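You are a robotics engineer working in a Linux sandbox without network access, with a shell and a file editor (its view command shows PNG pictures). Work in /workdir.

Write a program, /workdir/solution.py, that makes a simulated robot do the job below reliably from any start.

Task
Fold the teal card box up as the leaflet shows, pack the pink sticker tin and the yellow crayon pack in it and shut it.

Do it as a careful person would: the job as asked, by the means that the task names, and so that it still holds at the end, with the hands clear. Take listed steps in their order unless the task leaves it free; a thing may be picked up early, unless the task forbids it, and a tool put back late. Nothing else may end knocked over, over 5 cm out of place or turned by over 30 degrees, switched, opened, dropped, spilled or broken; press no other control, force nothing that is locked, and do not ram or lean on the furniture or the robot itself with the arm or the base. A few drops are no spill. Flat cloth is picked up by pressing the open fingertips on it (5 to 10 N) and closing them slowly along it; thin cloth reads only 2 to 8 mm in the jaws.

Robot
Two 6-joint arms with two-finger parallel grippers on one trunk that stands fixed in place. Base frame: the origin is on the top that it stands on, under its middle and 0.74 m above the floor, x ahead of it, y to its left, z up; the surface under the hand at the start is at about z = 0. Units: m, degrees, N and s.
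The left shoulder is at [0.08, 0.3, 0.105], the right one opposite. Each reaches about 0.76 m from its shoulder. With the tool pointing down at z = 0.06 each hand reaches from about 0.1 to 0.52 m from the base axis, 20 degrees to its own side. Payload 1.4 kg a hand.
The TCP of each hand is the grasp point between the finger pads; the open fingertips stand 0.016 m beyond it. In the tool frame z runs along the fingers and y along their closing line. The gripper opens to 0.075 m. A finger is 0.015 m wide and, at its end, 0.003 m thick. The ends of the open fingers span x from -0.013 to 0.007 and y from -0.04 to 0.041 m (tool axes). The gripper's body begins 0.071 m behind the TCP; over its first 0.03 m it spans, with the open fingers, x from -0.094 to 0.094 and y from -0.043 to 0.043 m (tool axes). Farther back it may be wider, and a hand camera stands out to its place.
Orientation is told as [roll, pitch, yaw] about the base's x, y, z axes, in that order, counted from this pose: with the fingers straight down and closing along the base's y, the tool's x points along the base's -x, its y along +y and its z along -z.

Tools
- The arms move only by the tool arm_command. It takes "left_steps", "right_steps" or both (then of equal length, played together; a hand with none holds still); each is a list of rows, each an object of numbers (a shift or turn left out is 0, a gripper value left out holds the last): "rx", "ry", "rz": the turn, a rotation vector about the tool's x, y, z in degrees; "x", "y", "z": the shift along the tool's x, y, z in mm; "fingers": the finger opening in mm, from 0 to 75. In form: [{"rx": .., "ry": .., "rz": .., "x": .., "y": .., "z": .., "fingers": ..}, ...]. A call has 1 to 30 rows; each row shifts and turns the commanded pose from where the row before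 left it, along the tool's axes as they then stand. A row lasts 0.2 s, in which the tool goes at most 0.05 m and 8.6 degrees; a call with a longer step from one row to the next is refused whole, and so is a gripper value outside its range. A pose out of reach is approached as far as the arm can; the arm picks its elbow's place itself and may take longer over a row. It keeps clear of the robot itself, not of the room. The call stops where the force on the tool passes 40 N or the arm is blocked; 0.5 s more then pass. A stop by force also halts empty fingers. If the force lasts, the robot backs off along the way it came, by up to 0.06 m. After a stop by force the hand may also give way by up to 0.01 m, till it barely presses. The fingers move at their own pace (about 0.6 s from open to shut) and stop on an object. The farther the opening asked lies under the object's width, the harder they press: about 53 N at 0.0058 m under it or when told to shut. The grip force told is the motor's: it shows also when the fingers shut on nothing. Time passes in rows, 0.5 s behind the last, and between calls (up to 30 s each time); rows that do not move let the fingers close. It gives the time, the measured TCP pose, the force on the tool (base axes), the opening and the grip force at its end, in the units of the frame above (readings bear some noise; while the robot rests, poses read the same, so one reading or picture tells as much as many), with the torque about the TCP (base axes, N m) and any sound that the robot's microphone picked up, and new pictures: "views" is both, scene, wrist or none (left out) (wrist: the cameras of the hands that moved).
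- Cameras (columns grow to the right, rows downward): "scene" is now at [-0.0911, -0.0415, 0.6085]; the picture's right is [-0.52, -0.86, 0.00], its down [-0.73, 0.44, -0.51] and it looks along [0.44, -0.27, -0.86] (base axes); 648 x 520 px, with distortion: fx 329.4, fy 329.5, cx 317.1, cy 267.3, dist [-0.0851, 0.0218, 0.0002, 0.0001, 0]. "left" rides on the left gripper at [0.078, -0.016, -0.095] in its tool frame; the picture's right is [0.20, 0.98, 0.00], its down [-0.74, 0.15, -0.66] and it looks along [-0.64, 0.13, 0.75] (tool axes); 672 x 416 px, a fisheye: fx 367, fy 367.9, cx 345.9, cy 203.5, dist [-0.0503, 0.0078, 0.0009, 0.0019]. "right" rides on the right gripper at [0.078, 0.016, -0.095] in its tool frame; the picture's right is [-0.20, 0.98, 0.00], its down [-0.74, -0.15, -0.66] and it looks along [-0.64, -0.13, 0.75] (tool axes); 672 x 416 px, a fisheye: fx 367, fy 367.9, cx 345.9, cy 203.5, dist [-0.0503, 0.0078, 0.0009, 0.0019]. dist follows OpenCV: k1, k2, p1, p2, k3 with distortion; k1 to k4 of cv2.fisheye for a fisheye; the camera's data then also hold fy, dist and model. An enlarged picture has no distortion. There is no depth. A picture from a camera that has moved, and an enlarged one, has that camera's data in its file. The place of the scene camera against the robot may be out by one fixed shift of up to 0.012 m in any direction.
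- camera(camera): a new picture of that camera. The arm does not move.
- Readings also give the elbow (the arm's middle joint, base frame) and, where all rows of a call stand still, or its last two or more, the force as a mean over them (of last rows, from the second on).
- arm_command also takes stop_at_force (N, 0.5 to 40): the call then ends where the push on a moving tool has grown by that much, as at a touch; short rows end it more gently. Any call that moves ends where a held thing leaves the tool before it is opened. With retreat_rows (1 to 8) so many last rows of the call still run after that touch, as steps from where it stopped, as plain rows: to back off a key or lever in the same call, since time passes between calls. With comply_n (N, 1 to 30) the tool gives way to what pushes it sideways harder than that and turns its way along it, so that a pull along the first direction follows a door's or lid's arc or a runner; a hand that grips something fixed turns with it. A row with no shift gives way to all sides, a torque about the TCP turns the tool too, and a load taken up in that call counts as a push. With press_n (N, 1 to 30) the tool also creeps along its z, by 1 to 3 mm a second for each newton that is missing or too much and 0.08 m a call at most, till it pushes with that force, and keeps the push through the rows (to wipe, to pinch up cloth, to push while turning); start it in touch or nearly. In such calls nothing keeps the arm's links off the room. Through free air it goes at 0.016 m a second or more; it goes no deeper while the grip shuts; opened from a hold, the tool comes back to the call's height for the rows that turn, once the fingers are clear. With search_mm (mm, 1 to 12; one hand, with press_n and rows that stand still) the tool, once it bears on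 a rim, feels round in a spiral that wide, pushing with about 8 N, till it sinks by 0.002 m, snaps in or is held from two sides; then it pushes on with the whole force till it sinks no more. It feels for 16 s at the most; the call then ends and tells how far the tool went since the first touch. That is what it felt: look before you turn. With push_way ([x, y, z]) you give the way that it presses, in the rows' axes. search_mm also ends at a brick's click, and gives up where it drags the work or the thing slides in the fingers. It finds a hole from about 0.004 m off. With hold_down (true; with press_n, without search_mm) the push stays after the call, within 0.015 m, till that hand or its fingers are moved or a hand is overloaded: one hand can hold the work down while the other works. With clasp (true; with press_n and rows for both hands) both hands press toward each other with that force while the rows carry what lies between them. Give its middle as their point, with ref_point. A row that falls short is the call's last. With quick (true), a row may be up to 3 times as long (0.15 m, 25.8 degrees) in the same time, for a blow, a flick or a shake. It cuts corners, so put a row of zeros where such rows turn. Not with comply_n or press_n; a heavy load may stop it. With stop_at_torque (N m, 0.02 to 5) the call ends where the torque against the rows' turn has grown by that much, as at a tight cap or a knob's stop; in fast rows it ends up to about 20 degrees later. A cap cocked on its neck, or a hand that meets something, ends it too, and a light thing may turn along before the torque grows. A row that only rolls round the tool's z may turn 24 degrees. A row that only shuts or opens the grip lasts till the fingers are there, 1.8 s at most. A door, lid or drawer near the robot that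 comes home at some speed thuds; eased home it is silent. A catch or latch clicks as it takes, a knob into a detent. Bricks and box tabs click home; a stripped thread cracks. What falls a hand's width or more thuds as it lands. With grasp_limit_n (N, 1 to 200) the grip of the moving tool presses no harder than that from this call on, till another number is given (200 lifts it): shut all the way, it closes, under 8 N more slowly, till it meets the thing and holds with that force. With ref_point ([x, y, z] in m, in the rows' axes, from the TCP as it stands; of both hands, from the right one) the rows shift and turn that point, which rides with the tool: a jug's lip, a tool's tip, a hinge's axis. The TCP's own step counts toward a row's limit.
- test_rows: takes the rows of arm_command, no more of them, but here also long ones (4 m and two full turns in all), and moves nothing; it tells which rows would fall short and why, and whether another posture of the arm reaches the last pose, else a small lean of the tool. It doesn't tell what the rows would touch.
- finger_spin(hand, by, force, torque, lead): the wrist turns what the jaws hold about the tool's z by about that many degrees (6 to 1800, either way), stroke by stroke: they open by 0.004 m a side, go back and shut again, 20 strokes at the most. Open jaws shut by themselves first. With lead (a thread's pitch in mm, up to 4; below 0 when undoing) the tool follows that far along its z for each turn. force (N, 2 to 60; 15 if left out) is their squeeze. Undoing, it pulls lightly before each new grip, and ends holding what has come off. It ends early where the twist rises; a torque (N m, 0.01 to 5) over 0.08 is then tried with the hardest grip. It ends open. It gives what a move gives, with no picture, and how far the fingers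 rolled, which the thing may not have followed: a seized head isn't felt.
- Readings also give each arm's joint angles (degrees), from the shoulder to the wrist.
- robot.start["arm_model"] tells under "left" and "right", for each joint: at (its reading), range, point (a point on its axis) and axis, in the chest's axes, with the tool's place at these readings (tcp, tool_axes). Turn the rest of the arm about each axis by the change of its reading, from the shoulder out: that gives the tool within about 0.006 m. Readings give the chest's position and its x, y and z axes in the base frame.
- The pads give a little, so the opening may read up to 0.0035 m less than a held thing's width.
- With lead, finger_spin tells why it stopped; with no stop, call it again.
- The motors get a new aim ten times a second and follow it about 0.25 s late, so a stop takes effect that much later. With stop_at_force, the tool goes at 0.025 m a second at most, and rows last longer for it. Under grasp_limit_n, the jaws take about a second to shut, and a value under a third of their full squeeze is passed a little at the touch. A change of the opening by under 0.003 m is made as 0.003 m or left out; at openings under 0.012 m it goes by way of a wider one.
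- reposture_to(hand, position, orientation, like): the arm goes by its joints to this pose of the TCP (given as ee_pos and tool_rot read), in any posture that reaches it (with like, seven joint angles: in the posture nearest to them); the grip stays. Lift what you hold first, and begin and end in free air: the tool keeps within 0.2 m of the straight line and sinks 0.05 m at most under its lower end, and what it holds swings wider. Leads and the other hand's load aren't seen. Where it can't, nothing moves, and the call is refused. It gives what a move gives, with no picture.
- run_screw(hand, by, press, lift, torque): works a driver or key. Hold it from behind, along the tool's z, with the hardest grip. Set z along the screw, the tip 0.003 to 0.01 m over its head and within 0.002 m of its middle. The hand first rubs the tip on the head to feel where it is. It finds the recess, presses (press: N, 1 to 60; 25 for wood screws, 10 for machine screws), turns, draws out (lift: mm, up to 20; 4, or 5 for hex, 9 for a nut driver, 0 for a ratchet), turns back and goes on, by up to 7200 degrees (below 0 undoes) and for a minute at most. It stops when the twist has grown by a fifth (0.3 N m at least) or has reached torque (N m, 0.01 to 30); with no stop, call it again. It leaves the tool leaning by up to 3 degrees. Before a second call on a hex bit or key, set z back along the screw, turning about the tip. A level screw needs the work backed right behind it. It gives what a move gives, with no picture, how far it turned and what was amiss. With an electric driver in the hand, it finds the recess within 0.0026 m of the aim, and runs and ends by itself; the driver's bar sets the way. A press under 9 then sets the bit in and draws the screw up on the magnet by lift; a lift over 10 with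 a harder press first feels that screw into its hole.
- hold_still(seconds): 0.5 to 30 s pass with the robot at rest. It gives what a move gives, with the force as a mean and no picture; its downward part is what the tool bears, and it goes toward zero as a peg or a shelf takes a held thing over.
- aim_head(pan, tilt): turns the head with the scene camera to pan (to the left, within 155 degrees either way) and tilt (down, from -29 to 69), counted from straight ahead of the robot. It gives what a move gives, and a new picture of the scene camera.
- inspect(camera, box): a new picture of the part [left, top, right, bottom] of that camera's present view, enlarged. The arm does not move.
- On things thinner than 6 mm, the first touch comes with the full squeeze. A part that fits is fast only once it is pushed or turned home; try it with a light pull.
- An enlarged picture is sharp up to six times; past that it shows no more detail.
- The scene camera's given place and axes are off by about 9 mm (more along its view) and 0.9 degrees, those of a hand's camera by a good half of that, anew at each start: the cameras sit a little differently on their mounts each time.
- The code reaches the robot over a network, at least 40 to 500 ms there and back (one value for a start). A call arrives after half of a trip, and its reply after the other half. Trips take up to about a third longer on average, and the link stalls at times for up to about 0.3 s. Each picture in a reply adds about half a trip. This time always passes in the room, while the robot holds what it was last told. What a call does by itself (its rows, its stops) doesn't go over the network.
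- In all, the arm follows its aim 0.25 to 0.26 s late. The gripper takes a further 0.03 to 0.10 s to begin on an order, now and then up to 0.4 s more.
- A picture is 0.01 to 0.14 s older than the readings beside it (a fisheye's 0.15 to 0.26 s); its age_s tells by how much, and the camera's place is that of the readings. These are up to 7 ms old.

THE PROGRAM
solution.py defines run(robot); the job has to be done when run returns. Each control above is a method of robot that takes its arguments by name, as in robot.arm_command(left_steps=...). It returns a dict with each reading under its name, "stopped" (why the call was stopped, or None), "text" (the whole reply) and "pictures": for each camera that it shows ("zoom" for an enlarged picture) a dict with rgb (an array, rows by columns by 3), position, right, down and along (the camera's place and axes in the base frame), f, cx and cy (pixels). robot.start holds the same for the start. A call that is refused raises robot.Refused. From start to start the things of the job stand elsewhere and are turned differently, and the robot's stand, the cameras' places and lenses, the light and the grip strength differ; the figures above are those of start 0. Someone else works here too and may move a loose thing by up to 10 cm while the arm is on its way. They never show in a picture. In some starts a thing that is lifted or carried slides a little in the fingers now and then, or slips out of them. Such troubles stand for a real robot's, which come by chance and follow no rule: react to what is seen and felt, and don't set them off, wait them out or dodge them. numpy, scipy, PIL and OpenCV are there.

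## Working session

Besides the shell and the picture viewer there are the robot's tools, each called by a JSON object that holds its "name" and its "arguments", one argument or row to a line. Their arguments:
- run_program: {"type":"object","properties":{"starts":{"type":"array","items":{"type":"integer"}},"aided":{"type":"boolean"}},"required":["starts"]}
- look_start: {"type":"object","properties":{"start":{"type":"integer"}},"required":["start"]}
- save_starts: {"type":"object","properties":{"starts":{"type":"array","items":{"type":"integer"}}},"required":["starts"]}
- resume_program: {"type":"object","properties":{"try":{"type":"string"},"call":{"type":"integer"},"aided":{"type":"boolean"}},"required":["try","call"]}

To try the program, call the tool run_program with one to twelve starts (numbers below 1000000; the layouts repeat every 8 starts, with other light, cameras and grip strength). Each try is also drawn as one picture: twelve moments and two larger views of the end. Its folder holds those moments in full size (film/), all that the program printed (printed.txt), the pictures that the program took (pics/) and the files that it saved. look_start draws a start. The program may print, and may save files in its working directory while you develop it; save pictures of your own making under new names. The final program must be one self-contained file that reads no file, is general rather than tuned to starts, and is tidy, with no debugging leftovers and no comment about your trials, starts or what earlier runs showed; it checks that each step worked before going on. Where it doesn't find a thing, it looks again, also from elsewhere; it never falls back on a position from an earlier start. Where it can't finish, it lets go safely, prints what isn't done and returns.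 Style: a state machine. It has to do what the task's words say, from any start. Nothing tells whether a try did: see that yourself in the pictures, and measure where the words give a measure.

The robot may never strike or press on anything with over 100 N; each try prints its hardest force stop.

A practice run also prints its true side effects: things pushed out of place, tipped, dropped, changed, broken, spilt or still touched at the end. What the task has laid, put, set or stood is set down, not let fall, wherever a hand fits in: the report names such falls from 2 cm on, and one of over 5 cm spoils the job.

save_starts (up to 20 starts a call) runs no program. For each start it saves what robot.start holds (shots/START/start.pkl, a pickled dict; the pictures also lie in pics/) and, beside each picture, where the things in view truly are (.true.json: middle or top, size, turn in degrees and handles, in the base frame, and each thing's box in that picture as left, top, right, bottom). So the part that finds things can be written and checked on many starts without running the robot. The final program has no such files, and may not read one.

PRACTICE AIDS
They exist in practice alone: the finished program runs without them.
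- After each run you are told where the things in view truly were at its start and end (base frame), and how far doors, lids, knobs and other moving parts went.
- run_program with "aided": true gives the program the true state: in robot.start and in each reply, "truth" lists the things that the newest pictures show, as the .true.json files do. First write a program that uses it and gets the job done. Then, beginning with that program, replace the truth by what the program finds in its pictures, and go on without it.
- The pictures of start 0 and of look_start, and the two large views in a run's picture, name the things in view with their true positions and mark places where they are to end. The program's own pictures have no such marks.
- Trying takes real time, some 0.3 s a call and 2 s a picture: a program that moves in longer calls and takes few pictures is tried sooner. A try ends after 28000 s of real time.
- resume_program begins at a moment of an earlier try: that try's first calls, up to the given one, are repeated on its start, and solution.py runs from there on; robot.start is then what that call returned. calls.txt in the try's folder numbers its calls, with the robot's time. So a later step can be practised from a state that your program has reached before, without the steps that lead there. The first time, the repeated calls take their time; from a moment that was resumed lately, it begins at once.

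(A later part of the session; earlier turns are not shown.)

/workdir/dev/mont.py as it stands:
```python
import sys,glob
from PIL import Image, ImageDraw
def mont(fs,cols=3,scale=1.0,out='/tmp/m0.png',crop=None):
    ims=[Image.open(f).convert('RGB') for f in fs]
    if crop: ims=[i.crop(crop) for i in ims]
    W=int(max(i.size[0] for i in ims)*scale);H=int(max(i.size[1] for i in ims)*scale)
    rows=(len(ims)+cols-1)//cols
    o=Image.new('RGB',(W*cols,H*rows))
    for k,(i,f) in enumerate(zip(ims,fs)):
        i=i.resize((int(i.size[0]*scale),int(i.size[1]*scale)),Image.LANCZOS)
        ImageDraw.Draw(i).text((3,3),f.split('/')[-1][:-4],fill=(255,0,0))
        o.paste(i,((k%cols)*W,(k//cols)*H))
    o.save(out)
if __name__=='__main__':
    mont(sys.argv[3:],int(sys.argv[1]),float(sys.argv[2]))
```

```bash
cd /workdir; sed -n 330,650p src/e_strokes.py
```

```text
def only(box, names):
    return box.blocks(set(PANELS) - set(names))


class LiftLid(Stroke):
    """Lead the lid up by a wing, which pivots between the pads, until a hand has room behind it."""
    FAR, THEN = 72.0, ((62, 12), (52, 22), (42, 33), (32, 43), (22, 53), (22, 42), (22, 32), (21, 24))

    def __init__(self, box):
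        self.stages = lid_stages(box, self.FAR, 6) + [box.changed(HOME, dict(zip(HINGES, bent))) for bent in self.THEN]
        ways = [(abs(way[1] - 85) * 0.03 + (40 - way[2]) * 0.08 + way[3] * 0.2, [self.pose(*way, i) for i in (*range(0, 26, 5), 28)], way)
                for way in itertools.product((1, -1), (70, 85, 105), (0, 10, 20, 30, 40), (0, 8, 16), FLIPS)]
        spots = [(u, v, cost) for u in (-55, 0, 55) for v, cost in ((-35, 2), (0, 0), (30, 0))]
        super().__init__(box, ways, 10.0, family("back wall"), [Press(spots)], self.stages[20].folds,
                         [only(stage, (*HINGES, "lid flap")) for stage in self.stages[::5]])

    def pose(self, side, along, lean, out, flip, i):
        """The hand comes to lean toward the front as the lid rises. It may lean out from the lid, but leaves the wing upright."""
        pivot = carry(self.stages[i].frames()["lid"], [side * 88.5, along, 36])
        lean, out = np.interp(i, [0, 20, 25, 28], [0, lean, lean, lean - 21]), np.interp(i, [0, 20, 25, 28], [0, out, out, -5])
        return fingertip(shift(*pivot) @ spin("x", lean) @ spin("y", side * out) @ shift(z=-10) @ spin("z", 90), flip)

    def do(self, job, arm, settings, holds):
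        path = [job.box.place @ self.pose(*settings, i) for i in range(len(self.stages))]
        arm.travel(path[0] @ shift(z=-45), job.room(), 36)
        self.holds[0].take(job, arm.other(), holds[0])
        job.register(arm)
        arm.move([path[0] @ shift(z=-40), path[0]])
        arm.stay(6, 0, grasp_limit_n=12)
        show(arm, "gripped")
        if arm.gap() > 8:
            raise Hitch("the wing is not between the pads")
        arm.move(path[1:21])
        show(arm, "up")
        arm.move(path[21:26])
        show(arm, "bent")
        arm.move(path[26:])
        show(arm, "back")
        arm.stay(2, 30, grasp_limit_n=200)
        arm.back_off(45)


class PushLid(Stroke):
    """Push the lid from behind until the back wall stands, while the other hand holds the box.

    The more the lid's own crease is bent already, the nearer to it the hand pushes.
    """

    def __init__(self, box):
        self.stages = lid_stages(box, 90 + max(38, box.folds["lid"] + 6), 35)
        along = np.interp(box.folds["lid"], [27, 50], [110, 30])
        ways = [(abs(way[0]) * 0.02 + abs(way[1] - along) * 0.05 + abs(way[3]) * 0.06 + abs(way[2] - 60) * 0.02, self.key_poses_of(*way), way)
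                for way in itertools.product((-45, 0, 45), along + np.array([-14, 0, 14]), (45, 60, 75, 88), (-45, -25, -12, 0, 12, 25, 45), FLIPS)]
        super().__init__(box, ways, 0.0, family("back wall"), [Brace()], self.stages[-1].folds,
                         [only(stage, family("back wall")) for stage in self.stages[::5]])

    def key_poses_of(self, *way):
        return [self.pose(*way, i, 3) for i in range(0, 21, 5)]

    def pose(self, x, along, lean, tilt, flip, i, off=0.0):
        stage = self.stages[i]
        lean = np.interp(stage.folds["back wall"] + stage.folds["lid"], [70, 136], [lean, 46])
        tip = carry(stage.frames()["lid"], [x, along, -CARD / 2 - 3 - off])
        return fingertip(shift(*tip) @ spin("x", -lean) @ spin("y", tilt), flip)

    def push(self, job, arm, settings, holds):
        arm.travel(job.box.place @ self.pose(*settings, 0, 22), job.room(), 0)
        self.holds[0].take(job, arm.other(), holds[0])
        job.box = job.box.changed(shift(*(arm.other().pose() - holds[0])[:2, 3]) @ job.box.place)
        arm.move([job.box.place @ self.pose(*settings, i) for i in range(21)])
        show(arm, "pushed")

    def do(self, job, arm, settings, holds):
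        self.push(job, arm, settings, holds)
        arm.move([job.box.place @ self.pose(*settings, i, off) for i, off in zip(range(18, -1, -3), (0, 0, 2, 5, 10, 16, 22))])


class TuckFlap(PushLid):
    """Push the lid over until its wings have entered. The other hand takes it over and bends the flap with its lower
    finger while the first backs the box, lays its upper finger on the lid, and leads the flap in behind the front wall.
    The first hand then presses the lid home."""
    BACK, DEPTH, PRESSED = (0, 86, 44), 29.0, 90.0
    # The lid's and the flap's angles.
    BENDING, ENTERING = ((57, 78), (59, 94), (62, 106), (65, 112)), ((66, 112), (71, 112), (75, 111), (76, 110))

    def __init__(self, box, deeper):
        self.over, self.deeper = max(54.0, box.folds["lid"] + 6), deeper
        super().__init__(box)
        self.holds[0].moves = np.array([HOME, shift(0, -45, 25)])
        self.holds += [Poke([self.on_flap(self.over, box.folds["lid flap"], 14), self.on_flap(*self.ENTERING[-1]) - 8 * UP])]

    def shape(self, lid, flap=90):
        return self.stages[-1].changed(folds={"lid": lid, "lid flap": flap}).frames()

    def on_flap(self, lid, flap, off=0.0):
        return carry(self.shape(lid, flap)["lid flap"], [0, self.DEPTH, -CARD / 2 - off])

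    def astride(self, pose, lid, flap, off=0.0, closed=False):
        """The pose, so turned, and the opening that put the lower finger on the flap and the upper one over or on the lid."""
        point, closing, cover = self.on_flap(lid, flap, off), pose[:3, 1] * np.sign(pose[2, 1]), self.shape(lid)["lid"]
        gap = min(1 - (carry(inverse(cover), point)[2] + CARD / 2) / (closing @ cover[:3, 2]), Poke.gap) if closed else Poke.gap
        return shift(*point + closing * gap / 2 - carry(pose, [0, 0, TIP])) @ pose, gap

    def key_poses_of(self, *way):
        return super().key_poses_of(*way) + [self.on_lid(way, way[1], self.over), self.backing(way), self.on_lid(way, self.PRESSED, 85)]

    def on_lid(self, way, along, angle, off=0.0):
        return fingertip(shift(*carry(self.shape(angle)["lid"], [way[0], along, -CARD / 2 - 3 - off])) @ spin("x", -46) @ spin("y", way[3]), way[4])

    def backing(self, way, behind=0.0, above=0.0):
        return fingertip(shift(*self.BACK) @ shift(0, behind, above) @ spin("x", -55) @ spin("y", np.clip(way[3], -25, 25)), way[4])

    def do(self, job, arm, way, holds):
        other, poke, flap = arm.other(), inverse(job.box.place) @ holds[1], self.box.folds["lid flap"]
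        self.push(job, arm, way, holds)
        place, back = job.box.place, job.box.place[:3, 1]
        self.holds[0].leave(other)
        job.box = self.stages[-1].changed(place, {"lid": self.over})
        other.move([shift(*-45 * back) @ other.aim()])
        arm.move([place @ self.on_lid(way, way[1], self.over)], step=8)
        show(arm, "over")
        other.travel(place @ self.astride(poke, self.over, flap, 22)[0], job.room(), Poke.gap)
        other.move([place @ self.astride(poke, self.over + 2, flap + 4)[0]], step=8)
        show(other, "taken")
        arm.move(place @ np.array([self.on_lid(way, way[1], self.over, 18), self.backing(way, 16, 40), self.backing(way, 16), self.backing(way, -8)]), step=15)
        show(arm, "backing")
        for stations in self.BENDING, self.ENTERING:
            bias = np.zeros(3)
            for lid, flap in stations:
                pose, gap = self.astride(poke, max(lid, self.over + 2), flap, closed=stations is self.ENTERING)
                given = (arm.pose() - place @ self.backing(way))[:3, 3] @ back
                goal = shift(*(given + self.deeper) * back) @ place @ pose
                other.move([shift(*bias) @ goal], gap, step=6)
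                bias = np.clip(bias + (goal - other.pose())[:3, 3], -8, 8)
                show(other, "poke %d %d given %.1f" % (lid, flap, given))
        place = shift(*given * back) @ place
        arm.move(place @ np.array([self.backing(way, 16), self.backing(way, 16, 50), *(self.on_lid(way, self.PRESSED, 76, off) for off in (20, -3))]), step=15)
        show(arm, "on lid")
        other.move([shift(*6 * UP - 3 * back) @ goal] * 2 + [shift(*28 * UP - 35 * back) @ goal], gap + 14, step=10)
        show(other, "left")
        arm.move([place @ self.on_lid(way, self.PRESSED, 91, -3)], step=6)
        show(arm, "home")
        arm.move(place @ np.array([self.on_lid(way, self.PRESSED, 91, 15), self.pose(*way, 0, 22)]), step=12)


class PressLid(Stroke):
    """Press the lid down near its front edge until it is level, and leave toward the front, where it can't spring against the hand."""

    def __init__(self, box, deeper):
        spot = carry(box.changed(HOME).frames()["lid"], [0, 132, -CARD / 2])
        level = np.array([0, -49, 60 - deeper])
        self.path = [shift(*way - level) for way in (spot + 25 * UP, spot, level, level + 22 * UP, (0, -105, 100))]
        super().__init__(box, [(cost, self.path @ pose, pose)
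                               for cost, pose in holds_at([(x, level[1], abs(x) * 0.05) for x in (-30, 0, 30)], level[2])],
                         0.0, tuple(PANELS))

    def do(self, job, arm, pose, holds):
        path = list(job.box.place @ self.path @ pose)
        arm.travel(path[0], job.room(), 0)
        arm.move(path[1:3], step=6)
        show(arm, "down")
        arm.move(path[3:], step=12)


def grips_across():
    """Ways to take a flat thing across its width, in its own frame."""
    return [(abs(tilt) * 0.15, fingertip(shift(z=0.16 * abs(tilt)) @ spin("y", tilt), flip))
            for tilt in (0, -12, 12, -24, 24, -36, 36) for flip in FLIPS]


def hover(job, arm, name, pose, gap):
    """Go to a pose over a thing, given in its frame, and make sure that it is still there; gives its place."""
    known = job.items[name]
    arm.travel(known @ pose, job.room(), gap)
    seen = find_item(job.eyes.wrist(arm), name, job.table)
    P("   item", seen and (unplanar(seen[0]), seen[1]), unplanar(known), TRUTH[name]["centre"], TRUTH[name]["yaw"])
    if seen is None or seen[1] > 6 * CLEARLY:
        raise Hitch(f"the {name} is not under the hand")
    lying = job.items[name] = max((seen[0], seen[0] @ spin("z", 180)), key=lambda place: place[:2, 0] @ known[:2, 0])
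    if np.linalg.norm((lying - known)[:2, 3]) > (25 if seen[1] < CLEARLY else 16) or abs(unplanar(inverse(known) @ lying)[2]) > 15:
        raise Hitch(f"the {name} has been moved")
    return lying


def drag(arm, start, way, force):
    """Press the shut fingertips on something that lies flat, and slide it; the hand trails its command."""
    arm.move([shift(z=4) @ start])
    arm.stay(6, press_n=force)
    arm.move([shift(*(way + 11 * unit(way))) @ arm.aim()], step=8, press_n=force)
    arm.move([shift(*(25 * UP - 11 * unit(way))) @ arm.aim()], step=8)


class Slide(Stroke):
    """Slide a thing over the table."""

    def __init__(self, box, name, lying, way):
        self.name, self.way = name, way
        stations = np.array([shift(*way * part + 14 * UP) @ lying for part in (0, 0.25, 0.5, 1)])
        super().__init__(box, [(cost, stations @ pose, pose) for cost, pose in holds_at([(0, 0, 0), (0, 12, 3), (0, -12, 3)], ITEMS[name][2])],
                         0.0, ())

    def key_poses(self, place):
        return self.poses

    def do(self, job, arm, pose, holds):
        lying = hover(job, arm, self.name, shift(z=55) @ pose, WIDE)
        arm.move([shift(z=height) @ lying @ pose for height in (55, 50, 45, 40)], 0)
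        drag(arm, lying @ pose, self.way, 4)
        job.items[self.name] = shift(*self.way) @ lying


class Pack(Stroke):
    """Take a thing across its width and set it down on the box's floor."""
    GRIP = 25

    def __init__(self, box, name, lying, goals):
        self.name, self.lying = name, lying
        super().__init__(box, [(cost + extra, [shift(z=height) @ end @ grip for height in (75, 3)], (grip, end))
                               for cost, grip in grips_across() for extra, goal in goals for end in (goal, goal @ spin("z", 180))],
                         64.0, SIDES)

    def key_poses(self, place):
        taken = np.array([[shift(z=height) @ self.lying @ grip for height in (65, 20)] for grip, _ in self.settings])
        return np.concatenate([taken, place @ self.poses], 1)

    def do(self, job, arm, settings, holds):
        grip, end = settings
        lying = self.take(job, arm, grip)
        try:
            self.bring(job, arm, shift(z=85) @ job.box.place @ end @ grip)
            job.register(arm, needed=False)
        except Hitch:
            if self.is_held(arm):
                self.bring(job, arm, shift(z=75) @ lying @ grip)
                self.set_down(job, arm, lying, grip)
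            raise
        self.set_down(job, arm, job.box.place @ end, grip)

    def take(self, job, arm, grip):
        lying = hover(job, arm, self.name, shift(z=65) @ grip, WIDE)
        arm.move([shift(z=height) @ lying @ grip for height in (35, 35, 8)])
        arm.stay(5, press_n=3)
        show(arm, "down", lying)
        if (arm.pose() - lying @ grip)[2, 3] > 9:
            raise Hitch(f"the fingers are not beside the {self.name}")
        arm.play([shift(z=4) @ arm.aim()] * 7, 0, grasp_limit_n=self.GRIP)
        show(arm, "gripped", lying)
        self.check_grip(arm)
        arm.loaded = True
        del job.items[self.name]
        arm.rise(70)
        return lying

    def bring(self, job, arm, pose):
        """Carry the thing to the pose, with as wide a margin for it as there is."""
        self.check_grip(arm)
        for margin in (25, 15, 5):
            with contextlib.suppress(NoWay):
                arm.travel(pose, Room([(frame, half + margin) for frame, half in job.room().blocks], job.rig.offsets))
                return self.check_grip(arm)
        raise NoWay(f"no clear way for the {self.name}")

    def set_down(self, job, arm, place, grip):
        arm.move([shift(z=height) @ place @ grip for height in (75, 75, 14)])
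        arm.stay(7, press_n=3)
        show(arm, "set")
        arm.play([shift(z=2) @ arm.aim()] * 2, ITEMS[self.name][1] + 11, grasp_limit_n=200)
        job.items[self.name], arm.loaded = place, False
        arm.rise(80)

    def is_held(self, arm):
        return abs(arm.gap() - ITEMS[self.name][1]) < 8

    def check_grip(self, arm):
        if not self.is_held(arm):
            raise Hitch(f"the {self.name} is not in the hand")


def glide(start, goal, count):
    """Places of the box on the way from start to goal, both included."""
    x, y, _ = unplanar(start)
    change = np.r_[goal[:2, 3] - start[:2, 3], unplanar(inverse(start) @ goal)[2]]
    return [planar(*(np.r_[x, y, unplanar(start)[2]] + part * change)) for part in np.linspace(0, 1, count)]


class Drag(Stroke):
    """Slide the flat card with fingertips pressed on its base."""

    def __init__(self, box, goal):
        self.goal = goal
        moves = inverse(box.place) @ np.array(glide(box.place, goal, 3))
        super().__init__(box, [(cost, moves @ pose, pose) for cost, pose in holds_at([(0, 0, 0), (0, 55, 0), (55, 0, 1), (55, 55, 1), (0, -50, 1)])],
                         0.0, ())

    def do(self, job, arm, pose, holds):
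        start = job.box.place @ pose
        arm.travel(shift(z=30) @ start, job.room(), 0)
        drag(arm, start, (self.goal - job.box.place)[:3, 3], 6)


class Carry(Stroke):
    """Slide and turn the box, held by a wall that stands."""

    def __init__(self, box, goal, walls):
        self.goal = goal
        moves = inverse(box.place) @ np.array(glide(box.place, goal, 5))
        super().__init__(box, [(cost, [shift(z=35) @ grip, *(moves @ grip), shift(z=35) @ moves[-1] @ grip], grip)
                               for cost, grip in grips_on(box, walls)], 36.0, tuple(PANELS),
                         swept=[only(box.changed(HOME), family("back wall"))] * 2)

    def do(self, job, arm, grip, holds):
        grip_wall(job, arm, job.box.place @ grip, self.gap)
        arm.move([shift(z=1.5) @ place @ grip for place in glide(job.box.place, self.goal, 7)], step=12, turn=4)
        arm.move([shift(*(arm.aim() - arm.pose())[:2, 3]) @ arm.aim()])
        arm.stay(2, self.gap, grasp_limit_n=200)
        arm.back_off(45)
```

```bash
cd /workdir; ls dev; cat dev/v.py; cat dev/multi.py; cat dev/g.sh; cat dev/truth.py; cat dev/dryall.sh
```

```text
cam.py
dead.py
dry.py
dryall.sh
e1.py
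e10.py
e11.py
e2.py
e3.py
e4.py
e5.py
e6.py
e7.py
e8.py
e9.py
ed.py
full.py
g.sh
kin.py
kin2.py
l.sh
lib0.py
lib1.py
lib2.py
m.sh
mk.sh
mont.py
multi.py
o.sh
off.py
oo.sh
p1.py
p2.py
py.sh
seat.py
seatx.sh
st.sh
t.py
t1.py
t2.py
t3.py
t4.py
t5.py
t6.py
t7.py
truth.py
v.py
vis0.py
import sys,os,pickle,time; sys.path.insert(0,'/workdir'); os.chdir('/tmp')
from solution import *
import solution
from PIL import Image
def snaps(run):
    out=[]
    if os.path.exists('/workdir/runs/%s/snaps.pkl'%run): L=pickle.load(open('/workdir/runs/%s/snaps.pkl'%run,'rb'))
    else:
        L=[]; f=open('/workdir/runs/%s/snaps2.pkl'%run,'rb')
        while f.peek(1):
            pics,r,T=pickle.load(f); L.append(({c:p|dict(rgb=cv2.imdecode(p['rgb'],1)) for c,p in pics.items()},r,T))
    for pics,r,T in L:
        for c,p in pics.items(): out.append((c,p,r,T))
    return out
def tbox(T):
    TRUTH.clear(); TRUTH.update(T); return true_box()
class FakeRig: pass
def reading(r,h):
    pose=shift(*np.array(r[h+'_ee_pos'])*1000); pose[:3,:3]=Rotation.from_euler('xyz',r[h+'_tool_rot'],degrees=True).as_matrix()@DOWN[:3,:3]; return pose
def draw(view,rim,name=None):
    im=view.colours.clip(0,255).astype(np.uint8).copy()
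    for p in view.card_border[0]: im[int(round(p[1])),int(round(p[0]))]=(255,255,0)
    for p,d in zip(rim.pixels,rim.distance): cv2.circle(im,tuple(int(round(v)) for v in p),1,(0,255,0) if d<2.5 else (255,0,0),-1)
    if name: Image.fromarray(im).save(name)
    return im
def sheet(ims,cols,name='/tmp/m0.png',scale=1):
    h=max(i.shape[0] for i in ims); w=max(i.shape[1] for i in ims); S=np.zeros((h*((len(ims)+cols-1)//cols),w*cols,3),np.uint8)
    for k,i in enumerate(ims): S[k//cols*h:k//cols*h+i.shape[0],k%cols*w:k%cols*w+i.shape[1]]=i
    Image.fromarray(cv2.resize(S,None,fx=scale,fy=scale,interpolation=cv2.INTER_AREA)).save(name)
def plot(x,y,w=200,h=150):
    im=np.full((h,w,3),255,np.uint8); cv2.rectangle(im,(0,0),(w-1,h-1),(0,0,0)); x0,x1=min(x),max(x); m=np.median(y); y0,y1=m-2.5,m+2.5
    X=lambda a:int(10+(a-x0)/(x1-x0+1e-9)*(w-20)); Y=lambda b:int(h-10-(b-y0)/(y1-y0)*(h-20))
    cv2.line(im,(X(0),0),(X(0),h),(200,200,200))
    for a,b in zip(x,y): cv2.circle(im,(X(a),Y(b)),2,(200,0,0),-1)
    cv2.putText(im,'x %.1f..%.1f y %.1f+-2.5'%(x0,x1,m),(3,12),0,.38,(0,0,200)); return im
def fake(run,n):
    """Bench with the state n of a run, and a rig that replays readings"""
    class R:
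        class Refused(Exception): pass
    S=snaps(run); R.start=S[0][2]; rig=Rig(R); b=Job(rig)
    d=pickle.load(open('/workdir/runs/%s/state_%d.pkl'%(run,n),'rb')); e=b.eyes; e.head_error,e.mounts,e.offsets=d['head'],d['mounts'],d['offsets']; e.forget()
    b.box=Box(*d['box']); b.leaflet,b.table,b.items=d['leaflet'],d['table'] if 'table' in d else planar(310,-60,1),d['items']; e.leaflet=b.leaflet; b.loose=d.get('loose',CREASES); b.packed=d.get('packed',{})
    return b,S
def view_of(b,snap):
    c,p,r,T=snap; b.rig.reply=r; e=b.eyes
    if c in HANDS:
        v=View(p); arm=b.rig.arms[c]; v.pose=arm.pose()@e.mounts[c]; return e.hide_arms(v,arm)
    return e.from_head(p)
def why(b,st,place=None):
    place=b.box.place if place is None else place
    sc,h,se,holds=st.best(place,b.around,-200)
    i=se; se=st.settings[i]; box=st.box.changed(place)
    room=b.around.including(box.blocks(st.touched)); J=joints_for(h,st.key_poses(place)[i])
    print('score %.1f'%sc,h,se if np.ndim(se[0])<1 else '','cost %.1f'%st.costs[i],'clear',room.clearance(h,J,st.gap,True),'jroom',room.joint_room(h,J))
    W=room.covers(h,J,st.gap).astype(np.float32)
    print('  swept links',st.clear_of_swept(carry(inverse(place),W[None,:,0]),IS_LINK))
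    for hold,p in zip(st.holds,holds):
        r2=b.around.including(st.in_the_way(hold,box)); j=joints_for(OTHER[h],p); k=np.abs(place@hold.poses-p).max((1,2)).argmin()
        print('  hold cost %.1f'%hold.costs[k],'clear',r2.clearance(OTHER[h],j,hold.gap,True),'apart',arms_apart(W[hold.span],r2.covers(OTHER[h],j,hold.gap)[0]))
    return J
def top(b,boxes=(),s=0.3):
    im=np.full((int(1000*s),int(1600*s),3),255,np.uint8); px=lambda p:np.c_[(800-np.asarray(p)[:,1])*s,(850-np.asarray(p)[:,0])*s].astype(np.int32)
    rect=lambda F,a,c:carry(F,[(-a,-c,0),(a,-c,0),(a,c,0),(-a,c,0)])
    cv2.fillPoly(im,[px(rect(b.table,*TABLE))],(235,225,205))
    for F,h in b.around.blocks[:2]:
        cv2.polylines(im,[cv2.convexHull(px(carry(F,h*np.array(list(itertools.product((-1,1),repeat=3))))))],True,(90,90,90))
    for h in HANDS: cv2.fillPoly(im,[px(rect(shift(*FOOT[h]),*FOOT_PLATE[:2]))],(60,60,60))
    cv2.circle(im,tuple(int(v) for v in px([[0,0]])[0]),int(42*s),(60,60,60),-1)
    for c in b.box.corners().values(): cv2.fillPoly(im,[px(c)],(60,160,160)); cv2.polylines(im,[px(c)],True,(0,80,80))
    for o in boxes:
        for c in o.corners().values(): cv2.polylines(im,[px(c)],True,(200,0,0))
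    for n,p in b.items.items(): cv2.fillPoly(im,[px(rect(p,*ITEMS[n][:2]/2))],(240,120,170) if 'pink' in n else (230,190,0))
    return im
def layout(l):
    import glob; run='060_start%d'%l; n=min(int(f.split('_')[-1][:-4]) for f in glob.glob('/workdir/runs/%s/state_*.pkl'%run)); b,SN=fake(run,n); T={}
    for s in SN[:8]: T.update(s[3])
    b.items={k:planar(T[k]['centre'][0]*1000,T[k]['centre'][1]*1000,T[k]['yaw']) for k in ITEMS}
    return b
# multi.py RUN:N:state[:stop] ... : build solution.py that resumes any of these
import sys,base64,subprocess
out='CASES=[\n'
for a in sys.argv[1:]:
    run,n,st,*stop=a.split(':')
    t=[float(l.split()[1]) for l in open('/workdir/runs/%s/calls.txt'%run) if l.split() and l.split()[0]==n][0]
    out+='(%r,%r,%r,%r),\n'%(t,base64.b64encode(open('/workdir/runs/%s/state_%s.pkl'%(run,n),'rb').read()).decode(),st,stop[0] if stop else None)
out+=''']
_run=run
def run(robot):
    global STATE,main
    t,STATE,st,stop=min(CASES,key=lambda c:abs(c[0]-robot.start['time_s']))
    P('CASE',t,robot.start['time_s'],st,stop)
    def main(b):
        if stop: setattr(b,stop,lambda:None)
        b.run(getattr(b,st))
    _run(robot)
'''
open('/tmp/x_multi.py','w').write(out)
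subprocess.run(['/workdir/dev/m.sh','/tmp/x_multi.py'])
#!/bin/bash
# g.sh RUN_startS 'pattern' N [width]: N lines from the first match on
cd /workdir; sed -E 's/array|np.float64//g; s/ +/ /g; s/\[ /[/g; s/\. / /g; s/\.\]/]/g; s/stopped in row/row/; s/the force on the tool passed its limit at//; s/\(the readings.*//' runs/$1/out.txt | awk -v p="$2" -v n=$3 '$0~p&&!f{f=1} f&&n-->0' | cut -c1-${4:-200}

np.set_printoptions(precision=1,suppress=True,linewidth=170)
import pickle, time, traceback
OFF={'left':np.array([1.52,0.82,0.05,2.93,0.81,1.5]),'right':np.array([0.27,0.7,-0.1,0.26,-1.92,-1.97])}
TXT=open('out.txt','w'); T0=time.time(); LIMIT=[62]
def P(*a): print(*a,file=TXT,flush=True)
GAUGE=[np.eye(4)]; TRUTH={}; LAST={}; SNAPS=[]; LOOKS=[]
FRESH=set()
def note(r):
    if r.get('pictures'): FRESH.clear(); FRESH.update(t['name'] for t in r.get('truth') or [])
    for t in r.get('truth') or []: TRUTH[t['name']]=t
    for k,v in r.items():
        if 'sound' in k or 'hear' in k or 'micro' in k: P('SOUND',k,v)
_ask=Rig.ask
def ask(s,c,**k):
    r=_ask(s,c,**k); note(r)
    if r.get('stopped') and 'left the tool' not in r['stopped'] or any('out of reach' in k for k in r):
        P('STOPPED call',s.calls+1,[r[a] for h in HANDS if h+'_steps' in k or 'other arm' in str(r.get('text')) for a in (h+'_joint angles',h+'_ft_force')],[f.name+':%d'%f.lineno for f in traceback.extract_stack() if f.filename.endswith('solution.py') and f.name not in('play','move','ask','ask2','stay')][-2:])
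    if r.get('pictures'):
        pics={c:p|dict(rgb=cv2.imencode('.png',p['rgb'],[cv2.IMWRITE_PNG_COMPRESSION,1])[1]) for c,p in r['pictures'].items()}
        with open('snaps2.pkl','ab') as f: pickle.dump((pics,{a:v for a,v in s.reply.items() if a not in('pictures','truth','text','arm_model')}|dict(call=s.calls+1),dict(TRUTH)),f)
    if time.time()-T0>LIMIT[0]*60: LIMIT[0]=1e9; raise Stuck('dev time limit')
    return r
Rig.ask=ask
def true_box():
    t=TRUTH['teal card box']; x,y=np.array(t['centre'][:2])*1000; yaw=t['yaw']
    for n in('lid','back wall'):
        u=TRUTH.get('teal card box '+n)
        if u and 'axis' in u and abs(TRUTH.get('teal card box back wall',{}).get('now',0))<3:
            d=np.array(u['centre'][:2])*1000-[x,y]; y2=math.degrees(math.atan2(-d[0],d[1]))
            if abs(y2-yaw)<0.8: yaw=y2; break
    return Box(planar(x,y,yaw),{n:TRUTH['teal card box '+n]['now'] for n in PANELS if 'teal card box '+n in TRUTH})
def true_things():
    t=TRUTH.get('card box leaflet',dict(centre=[0.515,-0.027,0.133],yaw=-98)); L=planar(t['centre'][0]*1000,t['centre'][1]*1000,t['yaw'])
    out=[(L@shift(0,-96,0)@spin('x',-22)@shift(0,60,143),np.array([210,60,143.]))]
    for n in('pink sticker tin','yellow crayon pack'):
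        if n in TRUTH:
            t=TRUTH[n]; out.append((shift(*np.array(t['centre'])*1000)@spin('z',t['yaw']),np.array(t['size'])*500))
    return out
def show(arm,tag='',frame=None):
    if 'teal card box' not in TRUTH or QUIET[0]: return
    h=arm.hand; r=arm.rig.reply; b=TRUTH['teal card box']; F=inverse(GAUGE[0]@true_box().place if frame is None else frame); N=arm.pose(); A=arm.aim()
    P('  ',tag,h[0],'tip',carry(F@N,[0,0,TIP]),'lag',F[:3,:3]@(carry(N,[0,0,TIP])-carry(A,[0,0,TIP])),'F',F[:3,:3]@r[h+'_ft_force'],'gap %.1f'%arm.gap(),'box',*[int(1000*c) for c in b['centre'][:2]],'%.0f'%b['yaw'],b['tilt'],
        ' '.join('%s=%.0f'%(''.join(w[0] for w in n[14:].split()),t['now']) for n,t in TRUTH.items() if 'now' in t and abs(t['now'])>1.5 and (tag=='SET' or abs(t['now']-LAST.get(n,0))>1.5)))
    if tag=='SET': LAST.update({n:t['now'] for n,t in TRUTH.items() if 'now' in t})
def zoom(rig,pt,w=70):
    c=rig.ask('camera',camera='scene')['pictures']['scene']; d=np.array(pt)/1000-c['position']
    a,e=(d@c['right'])/(d@c['along']),(d@c['down'])/(d@c['along']); k=c['dist']; r2=a*a+e*e; q=1+k[0]*r2+k[1]*r2*r2
    u=np.clip(c['cx']+c['f']*a*q,w,648-w); v=np.clip(c['cy']+c['f']*e*q,w*.8,520-w*.8)
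    rig.ask('inspect',camera='scene',box=[int(u-w),int(v-w*.8),int(u+w),int(v+w*.8)])
def compare(box,tag=''):
    if 'teal card box' not in TRUTH: return
    t=true_box(); GAUGE[0]=box.place@inverse(t.place); ab=lambda n:''.join(w[0] for w in n.split())
    P('  ',tag,'at',unplanar(t.place).round(0),'err',unplanar(box.place)-unplanar(t.place),' '.join('%s%+.0f'%(ab(n),box.folds[n]-t.folds[n]) for n in CREASES if 'teal card box '+n in FRESH and abs(box.folds[n]-t.folds[n])>2.5),'|',
      ' '.join('%s=%.0f'%(ab(n),t.folds[n]) for n in CREASES if abs(t.folds[n]-LAST.get('teal card box '+n,0))>2.5),'| STATE',CALLS[0],'%dm'%((time.time()-T0)/60))
    LAST.update({n:t['now'] for n,t in TRUTH.items() if 'now' in t})
_ask2=Rig.ask
def ask2(s,c,**k):
    r=_ask2(s,c,**k); s.calls+=1; CALLS[0]=s.calls; return r
Rig.ask=ask2; Rig.calls=0
STATE=None; CALLS=[0]; QUIET=[0]
def state(b,tag=''):
    d=dict(head=b.eyes.head_error,mounts=b.eyes.mounts,offsets=b.eyes.offsets,box=(b.box.place,b.box.folds),leaflet=b.leaflet,table=b.table,items=b.items,packed=b.packed,loose=b.loose,calls=b.rig.calls)
    pickle.dump(d,open('state_%d.pkl'%b.rig.calls,'wb'))
    t=TRUTH.get('card box leaflet')
    if t:
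        now=np.r_[np.array(t['centre'][:2])*1000,t['yaw']]
        if np.abs(now-LAST.setdefault('leaflet',now)).max()>1.5: P('LEAFLET MOVED',now-LAST['leaflet']); LAST['leaflet']=now
_look=Bench.look
def look(b,*a,**k): _look(b,*a,**k); state(b)
Bench.look=look
_gr=Job.get_ready
def get_ready(b):
    r=_gr(b); P(*b.eyes.debug); t=TRUTH.get('card box leaflet'); P('leaflet',unplanar(b.leaflet),t and (t['centre'],t['yaw']),'table',unplanar(b.table))
    compare(b.box,'ready'); state(b); return r
Job.get_ready=get_ready
def begin(robot):
    rig=Rig(robot); b=Job(rig); note(robot.start)
    if STATE:
        import base64; d=pickle.loads(base64.b64decode(STATE)); e=b.eyes; e.head_error,e.mounts,e.offsets=d['head'],d['mounts'],d['offsets']; e.forget()
        b.box=Box(*d['box']); b.leaflet,b.table,b.items=d['leaflet'],d['table'] if 'table' in d else planar(310,-60,1),d['items']; e.leaflet=b.leaflet; b.loose=d.get('loose',CREASES); b.packed=d.get('packed',{}); rig.calls=d.get('calls',100); e.scene(); compare(b.box)
    return b
def run(robot):
    try: main(begin(robot))
    except Exception: P(traceback.format_exc())
    P('END cpu %.0f s'%time.process_time())
    pickle.dump([(c,[(g.place,g.folds) for g in gs],m,l,p) for c,gs,m,l,p in LOOKS],open('looks.pkl','wb'))
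SLOW=[0,None]
_play=Arm.play
def play(s,poses,gaps=None,**k):
    n=SLOW[0]
    if not n or len(poses)<=n or 'press_n' in k or SLOW[1]: return _play(s,poses,gaps,**k)
    for i in range(0,len(poses),n):
        _play(s,poses[i:i+n],gaps if np.ndim(gaps)==0 else gaps[i:i+n],**k); show(s,'  .%d'%i)
Arm.play=play
_travel=Arm.travel
def travel(s,*a,**k):
    SLOW[1]='travel'
    try: _travel(s,*a,**k)
    finally: SLOW[1]=None
Arm.travel=travel
def fine(b,tag):
    r=b.rig.reply
    P(tag,' '.join('%s=%.1f'%(''.join(w[0] for w in n[14:].split()),t['now']) for n,t in TRUTH.items() if 'now' in t and abs(t['now'])>1.5),'FL',r['left_ft_force'],'FR',r['right_ft_force'],'gap %.1f %.1f'%(r['left_finger_gap']*1e3,r['right_finger_gap']*1e3),[l for l in r['text'].split('\n') if 'ound' in l or 'click' in l])

#!/bin/bash
# dryall.sh SEED [layouts]
cd /workdir; seed=$1; shift; for l in ${@:-0 1 2 3 4 5 6 7}; do echo $l; done | OMP_NUM_THREADS=1 OPENBLAS_NUM_THREADS=1 xargs -P2 -I{} sh -c "dev/py.sh dev/dry.py 060_start{} - $seed > /tmp/dry_{}.txt 2>&1"
for l in ${@:-0 1 2 3 4 5 6 7}; do tr -d '\n' < /tmp/dry_$l.txt | sed -E "s/060_start/L/; s/LiftEdge/LE/g; s/FoldOver/FO/g; s/TurnEar/TE/g; s/Carry lid/C/g; s/Drag lid/D/g; s/ (side|ear|wall)//g; s/RollInnerWall inner/RIW/g; s/Lid lid/Lid/g; s/Flap lid/Flap/; s/ (pink sticker|yellow crayon)//g; s/lid wing/w/g; s/\.[0-9]//g; s/, 'play:[0-9]*'//g; s/; +/;/g; s/  +/ /g; s/WARN //g; s/[]['\"]//g" | cut -c1-1100; echo; done
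```

```bash
cd /workdir; dev/g.sh 086_start41 'LiftLid' 60 260; cat runs/086_start41/printed.txt | tail -20 | cut -c1-400; ls runs/086_start41 runs/086_start41/film
```

```text
-- LiftLid lid 13.1 right (-1, 105, 0, 8, -1) [0 0] call 600
 hold l tip [-1.1 2 2.5] lag [-0.8 2.4 0.2] F [1.2 -0.2 17.7] gap 0.0 box 373 -83 80 0 
 gripped r tip [-88.1 244.2 27.6] lag [0.4 -0.6 0.1] F [0.1 0.4 1 ] gap 2.8 box 373 -83 80 0 llw=90
 up r tip [-91.9 114.8 155 ] lag [-7.7 10.5 -1.3] F [-0.5 0.6 -4.7] gap 3.6 box 374 -85 81 0 bw=70 l=-3 llw=86
 bent r tip [-91.9 143.7 127.5] lag [-8 13.6 3.4] F [-0.6 0.5 5.5] gap 3.8 box 374 -85 81 0 bw=28 l=39 llw=85
 back r tip [-88.8 183.2 113.4] lag [-3.1 -0.2 0.6] F [-1.7 0 1.3] gap 3.6 box 374 -85 81 0 bw=26 l=17
 look 410 0.89 at [374 -85 81] err [11.6 -1.4 0.3] wt-3 iw+4 bw-5 l+6 | bw=25 l=14 | STATE 621 19m
MOVE [380.6 -84.9 62.9] 9.0
-- Carry lid 20.0 right call 621
 gripped r tip [-90.5 2.6 34 ] lag [-0 2.5 0.5] F [0.5 -0.1 0.3] gap 2.4 box 374 -86 81 0 
 look 480 0.90 at [370 -85 63] err [12.4 -0.7 0 ] wt-3 iw+4 | | STATE 631 20m
-- PushLid lid 12.6 left (45, (124.0), 88, 0, -1) [-0 -79] call 631
STOPPED call 633 [[107.7, 19.3, 0.0, 170.6, -76.8, 169.3, -82.1], [-0.7, 1.1, 7.3]] ['travel:2615', 'travel:526']
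HITCH raise_back_wall left arm: row 28 (left hand): the arm was blocked (forearm on the robot's body); the commanded pose is now the measured one
STOPPED call 636 [[122.3, 28.9, 0.0, 136.1, 74.3, 164.4, 43.0], [7.4, 8.0, 20.9]] ['let_go:2231', 'back_off:492']
 look 480 0.90 at [370 -85 63] err [12.3 -0.6 0 ] wt-3 iw+4 | | STATE 641 20m
MOVE None 5.0
-- PushLid lid 5.0 left (45, (124.0), 75, 12, -1) [0 -79] call 641
 hold r tip [-1.6 -81.9 36 ] lag [-0.3 -1 0 ] F [1.2 -1.9 1.4] gap 0.0 box 369 -83 63 0 
HITCH raise_back_wall the holding hand has missed the box
 look 475 0.89 at [369 -83 63] err [11.6 -1.2 0.2] iw+3 | | STATE 654 21m
-- PushLid lid 7.2 left (45, (124.0), 75, 12, -1) [0 -79] call 654
 hold r tip [-0.1 -81.6 38.4] lag [0.7 0.2 0 ] F [1 -1.3 1.5] gap 0.0 box 367 -81 63 0 
HITCH raise_back_wall the holding hand has missed the box
 look 471 0.91 at [367 -81 63] err [11.4 -1.2 0.5] | | STATE 667 21m
MOVE [321.6 -84.9 23.5] -1.3
-- Carry lid 20.0 right call 667
 gripped r tip [-90.6 -0.4 33.7] lag [-0.5 0.1 0.2] F [0.5 -1.7 1.2] gap 2.4 box 366 -82 63 0 
 look 495 0.96 at [312 -85 23] err [10.9 -1.8 0.4] l-3 lf+4 | | STATE 677 22m
-- PushLid lid 4.8 left (45, (96.0), 88, 12, 1) [-0 -79] call 677
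 hold r tip [0.4 -77.5 59.6] lag [0.4 1.5 0 ] F [-0.2 -3.5 11.7] gap 0.0 box 312 -85 23 0 
 pushed l tip [43.5 27.8 140.5] lag [-1.8 0.5 2.4] F [-1.7 2.8 -0.1] gap 0.0 box 312 -85 23 0 bw=90 l=34
 look 534 0.95 at [311 -85 23] err [11.5 -1.2 0.4] | bw=34 | STATE 689 22m
 locate pink sticker tin (([232.6, -250.1, 162.1]), (1.3)) [0.221, -0.25, 0.009] -18.0
SLIDE pink sticker tin [232.6 -250.1 162.1] [-120 150 0] 28.6 1.0
-- Slide pink sticker tin 13.0 right call 690
 item (([227.6, -253.3, 161.8]), (1.8018026750380858)) [232.6 -250.1 162.1] [0.221, -0.25, 0.009] -18.0
 look 537 0.95 at [311 -85 23] err [11.5 -1.2 0.4] | | STATE 700 22m
 locate pink sticker tin (([105.5, -94.4, 161.9]), (0.7)) [0.094, -0.094, 0.009] -18.0
-- Pack pink sticker tin 7.1 right call 701
 item (([101.8, -94 , 161.5]), (1.1063708749762446)) [105.5 -94.4 161.9] [0.094, -0.094, 0.009] -18.0
 down r tip [-0.5 0.2 8.3] lag [-0.5 0.2 -0 ] F [0.9 0.5 1.4] gap 75.0 box 311 -85 23 0 
 gripped r tip [-0.9 0.3 12.3] lag [-0.9 0.3 0 ] F [0.9 0 0.4] gap 53.2 box 311 -85 23 0 
 set r tip [-35.8 3.1 14.4] lag [1.1 0.1 -0 ] F [-0.3 -0.3 4.8] gap 53.2 box 311 -85 23 0 
 look 537 0.95 at [311 -85 23] err [11.6 -1.2 0.4] | | STATE 718 23m
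 locate pink sticker tin (([290.5, -99.9, 115.2]), (1.9)) [0.277, -0.099, 0.012] 113.0
 locate yellow crayon pack (([322 , -340.8, 32.6]), (0.6)) [0.309, -0.34, 0.008] 34.0
-- Pack yellow crayon pack 9.5 right call 720
 item (([314.8, -343.6, 33.3]), (0.09134724061148418)) [322 -340.8 32.6] [0.309, -0.34, 0.008] 34.0
 down r tip [-1.2 0.5 4.7] lag [-1.2 0.5 -0 ] F [-0 0.4 0.5] gap 75.0 box 311 -85 23 0 
 gripped r tip [-0.3 0.1 7.5] lag [-0.3 0.1 -1.2] F [0 -1.2 -0.3] gap 49.4 box 311 -85 23 0 
 set r tip [36 3.7 11.9] lag [-1.1 0.7 0 ] F [0.3 -0 3 ] gap 49.4 box 311 -85 23 0 
 look 537 0.95 at [311 -85 23] err [11.6 -1.2 0.4] | | STATE 736 23m
 locate yellow crayon pack (([358.3, -67.2, 113.1]), (0.1)) [0.342, -0.066, 0.011] 114.0
-- TuckFlap lid 10.3 left (0, (110.0), 75, 0, 1) [0 -79] [5.3 -58.2] call 737
 hold r tip [0.9 -76 59.4] lag [0.8 3 0.1] F [1 -3.9 13.3] gap 0.0 box 311 -85 23 0 
 pushed l tip [-0.5 20.5 150.1] lag [-0.9 1.2 0.9] F [-0.5 3.4 -1 ] gap 0.0 box 311 -84 23 0 bw=90 l=34
 over l tip [-0.4 -1.5 130.5] lag [-1.2 0.5 2.5] F [-0.8 3.3 0.6] gap 0.0 box 311 -85 23 0 bw=90 l=50
 taken r tip [5.3 -54.8 154.2] lag [-0.7 -0.9 -0.2] F [0.9 -1.4 0.9] gap 49.6 box 311 -85 23 0 bw=90 l=52 lf=68
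 backing l tip [-0.9 82.8 44.2] lag [-1.1 0.7 0.2] F [1.2 2.3 0.6] gap 0.0 box 312 -86 23 0 bw=90 l=52 lf=69
fold_sides: left arm: stopped in row 5 (left hand): the force on the tool passed its limit at 43 N (the readings are from after the stop); the commanded pose is now the measured one
raise_back_wall: left arm: stopped in row 28 (left hand): the arm was blocked (forearm on the robot's body); the commanded pose is now the measured one
raise_back_wall: the holding hand has missed the box
raise_back_wall: the holding hand has missed the box
The box is folded, packed and shut.
runs/086_start41:
calls.txt
film
film.png
looks.pkl
out.txt
pics
printed.txt
snaps2.pkl
solution.py
state_103.pkl
state_128.pkl
state_138.pkl
state_150.pkl
state_162.pkl
state_184.pkl
state_207.pkl
state_230.pkl
state_244.pkl
state_254.pkl
state_278.pkl
state_301.pkl
state_311.pkl
state_328.pkl
state_346.pkl
state_355.pkl
state_364.pkl
state_37.pkl
state_374.pkl
state_403.pkl
state_413.pkl
state_425.pkl
state_437.pkl
state_459.pkl
state_469.pkl
state_482.pkl
state_49.pkl
state_506.pkl
state_518.pkl
state_528.pkl
state_550.pkl
state_560.pkl
state_572.pkl
state_590.pkl
state_600.pkl
state_621.pkl
state_63.pkl
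state_631.pkl
state_641.pkl
state_654.pkl
state_667.pkl
state_677.pkl
state_689.pkl
state_700.pkl
state_718.pkl
state_736.pkl
state_75.pkl
state_765.pkl
state_90.pkl

runs/086_start41/film:
00_0s.png
01_66s.png
02_133s.png
03_210s.png
04_423s.png
05_587s.png
06_727s.png
07_998s.png
08_1375s.png
09_1698s.png
10_1798s.png
11_1888s.png
```

```bash
cd /workdir; grep -h -i "robot's body\|robot itself\|other arm\|own " runs/*/out.txt | sed -E 's/np.float64//g' | cut -c1-220 | sort | uniq -c | sort -rn | head -30
```

```text
      4 HITCH turn_ears left arm: row 1 (row 1: the arm would meet the robot's body; short by 0.0 m and 0.0 degrees)
      4 HITCH right arm: row 1 (row 1: the arm would meet the robot's body; short by 0.0 m and 0.0 degrees)
      2 HITCH turn_ears left arm: row 4 (row 4: the arm would meet the robot's body; short by 0.0 m and 0.0 degrees)
      2 HITCH turn_ears left arm: row 2 (row 2: the arm would meet the robot's body; short by 0.0 m and 0.0 degrees)
      2 HITCH roll_inner_wall right arm: row 4 (row 4: the arm would meet the other arm; short by 0.013 m and 0.0 degrees)
      1 right hand would fall short: row 18, 19, 20, 21, 22 (row 18: the arm would meet the robot's body; short by 0.007 m and 5.0 degrees; no clear posture reaches the last pose from here)
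      1 down r uvz [155.9 -42.   22.3] cmd [155.7 -41.8  22.3] F [1.1, 0.8, 1.2] box [0.207, -0.127, 0.002] 0.0 0 {}
      1 down r uvz [ 77.8 -30.1  -0.5] cmd [ 77.9 -30.1  -0.5] F [-1.0, -0.3, 8.4] box [0.214, -0.122, 0.002] 1.0 0 {}
      1 down r uvz [ 76.1 -31.7  -2.5] cmd [ 78.3 -29.7  -2.7] F [2.6, 3.1, 25.5] box [0.214, -0.122, 0.002] 1.0 0 {}
      1 down r tip [-48.8 -72.2  35.8] lag [ 0.8  7.3 12.2] F [-3.3 -2.9 28.5] gap 30.6 box 288 80 -8 0 iw=110 wt=22 rs=92 fw=90 lfe=90 rfe=90
      1 down r tip [-48.3 -72.8  40.3] lag [ 1.1  7.9 10.7] F [-2.7 -3.1 23.7] gap 25.8 box 288 81 -8 0 ls=83 iw=111 wt=24 rs=92 fw=90 lfe=90 rfe=90
      1 down r tip [-48.  -67.1  35.8] lag [ 1.7  3.2 10.7] F [-2.5 -4.8 22.9] gap 36.4 box 288 80 -8 0 iw=108 wt=21 rs=91 fw=90 lfe=90 rfe=90
      1 down r tip [-47.2 -72.6  39.7] lag [ 1.2  8.  10.1] F [-3.4 -3.  23.5] gap 26.5 box 287 81 -8 0 ls=83 iw=112 wt=24 rs=91 fw=90 lfe=90 rfe=90
      1 down r tip [-25.7 -74.2  30.2] lag [-1.3  4.3  9.7] F [ 0.6 -2.1 26.1] gap 23.1 box 288 81 -8 0 ls=85 iw=116 wt=35 rs=92 fw=90 lfe=90 rfe=90
      1 down r tip [-25.1 -75.9  34.7] lag [-1.7  4.1 11.1] F [ 1.2 -1.8 25.3] gap 18.7 box 287 81 -8 0 ls=85 iw=117 wt=37 rs=91 fw=90 lfe=90 rfe=90
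      1 down r tip [-2.9 -0.3  3.3] lag [-2.9 -0.3  0. ] rot [ 0.2 -0.   0.1] F [-0.3  0.6  8.8] gap 74.8 0 box [217, -122, 2] 0.0 0 rs=80 rbe=-4 rfe=-4 lbe=1
      1 down r tip [-2.5  0.2  4.6] lag [-2.5  0.2  0. ] rot [ 0.2 -0.1  0.1] F [0.5 1.2 0.3] gap 74.8 0 box [217, -122, 2] 0.0 0 rs=80 rbe=-4 rfe=-4 lbe=1
      1 down r tip [-1.1 27.6 -3.9] lag [-1.1  0.7  0. ] rot [ 0.3 -0.2 -0.1] F [-3.2  1.8 18.5] gap 70.7 0 box [226, -125, 2] 1.0 0 rs=25
      1 down r tip [-0.6 27.3 -3.9] lag [-0.7  0.4 -0. ] rot [ 0.   0.1 -0. ] F [-1.9  1.1 15. ] gap 69.0 0 box [224, -125, 2] 1.0 0 rs=11
      1 down r tip [ 2.6 28.2 -3.1] lag [ 2.5 -0.7  0. ] F [-2.8 -1.2 21.3] gap 71.7 box 274 4 -6 0 ls=84 rs=80
      1 down r tip [ 0.2 26.7 -4.7] lag [ 0.1 -0.2 -0. ] rot [-0.   0.  -0.2] F [-2.9  2.3 21.6] gap 70.0 0 box [214, -122, 2] 1.0 0 
      1 STOP right [] stopped in row 2 (left hand): the arm was blocked (forearm on the other arm); the commanded pose is now the measured one
      1 STOP right [] stopped in row 16 (left hand): the arm was blocked (forearm on the other arm); the commanded pose is now the measured one
      1 STOP right [('right hand out of reach, approached as far as the arm can', 'row 5 (row 5: the arm would meet the other arm; short by 0.01 m and 2.0 degrees)')] None
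      1 STOP right [('right hand out of reach, approached as far as the arm can', 'row 12 (row 12: the arm would meet the other arm; short by 0.008 m and 1.0 degrees)')] None
      1 STOP right [('right hand out of reach, approached as far as the arm can', 'row 1 (row 1: the arm would meet the other arm; short by 0.044 m and 8.0 degrees)')] None
      1 STOP right [('right hand out of reach, approached as far as the arm can', 'row 1 (row 1: the arm would meet the other arm; short by 0.032 m and 8.0 degrees)')] None
      1 STOP right [('right hand out of reach, approached as far as the arm can', 'row 1 (row 1: the arm would meet the other arm; short by 0.019 m and 3.0 degrees)')] None
      1 STOP right [('right hand out of reach, approached as far as the arm can', "row 2 (row 2: the arm would meet the robot's body; short by 0.006 m and 0.0 degrees)")] None
      1 STOP right [('right hand out of reach, approached as far as the arm can', "row 17 (row 17: the arm would meet the robot's body; short by 0.004 m and 1.0 degrees)")] None
```

```bash
cd /workdir; sed -n '630,642p' runs/086_start41/calls.txt | cut -c1-250; grep -h "STOPPED" runs/08*/out.txt runs/079*/out.txt | wc -l; python3 dev/mont.py 2 1 runs/086_start41/film/09_1698s.png runs/086_start41/film/08_1375s.png
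```

```text
630 1543.1 s arm_command
631 1543.3 s inspect
632 1556.0 s arm_command
633 1563.0 s arm_command
634 1563.8 s arm_command
635 1565.1 s arm_command
636 1567.1 s arm_command
637 1569.0 s arm_command
638 1570.0 s reposture_to
639 1577.9 s arm_command
640 1582.2 s arm_command
641 1582.4 s inspect
642 1597.4 s arm_command
53
```

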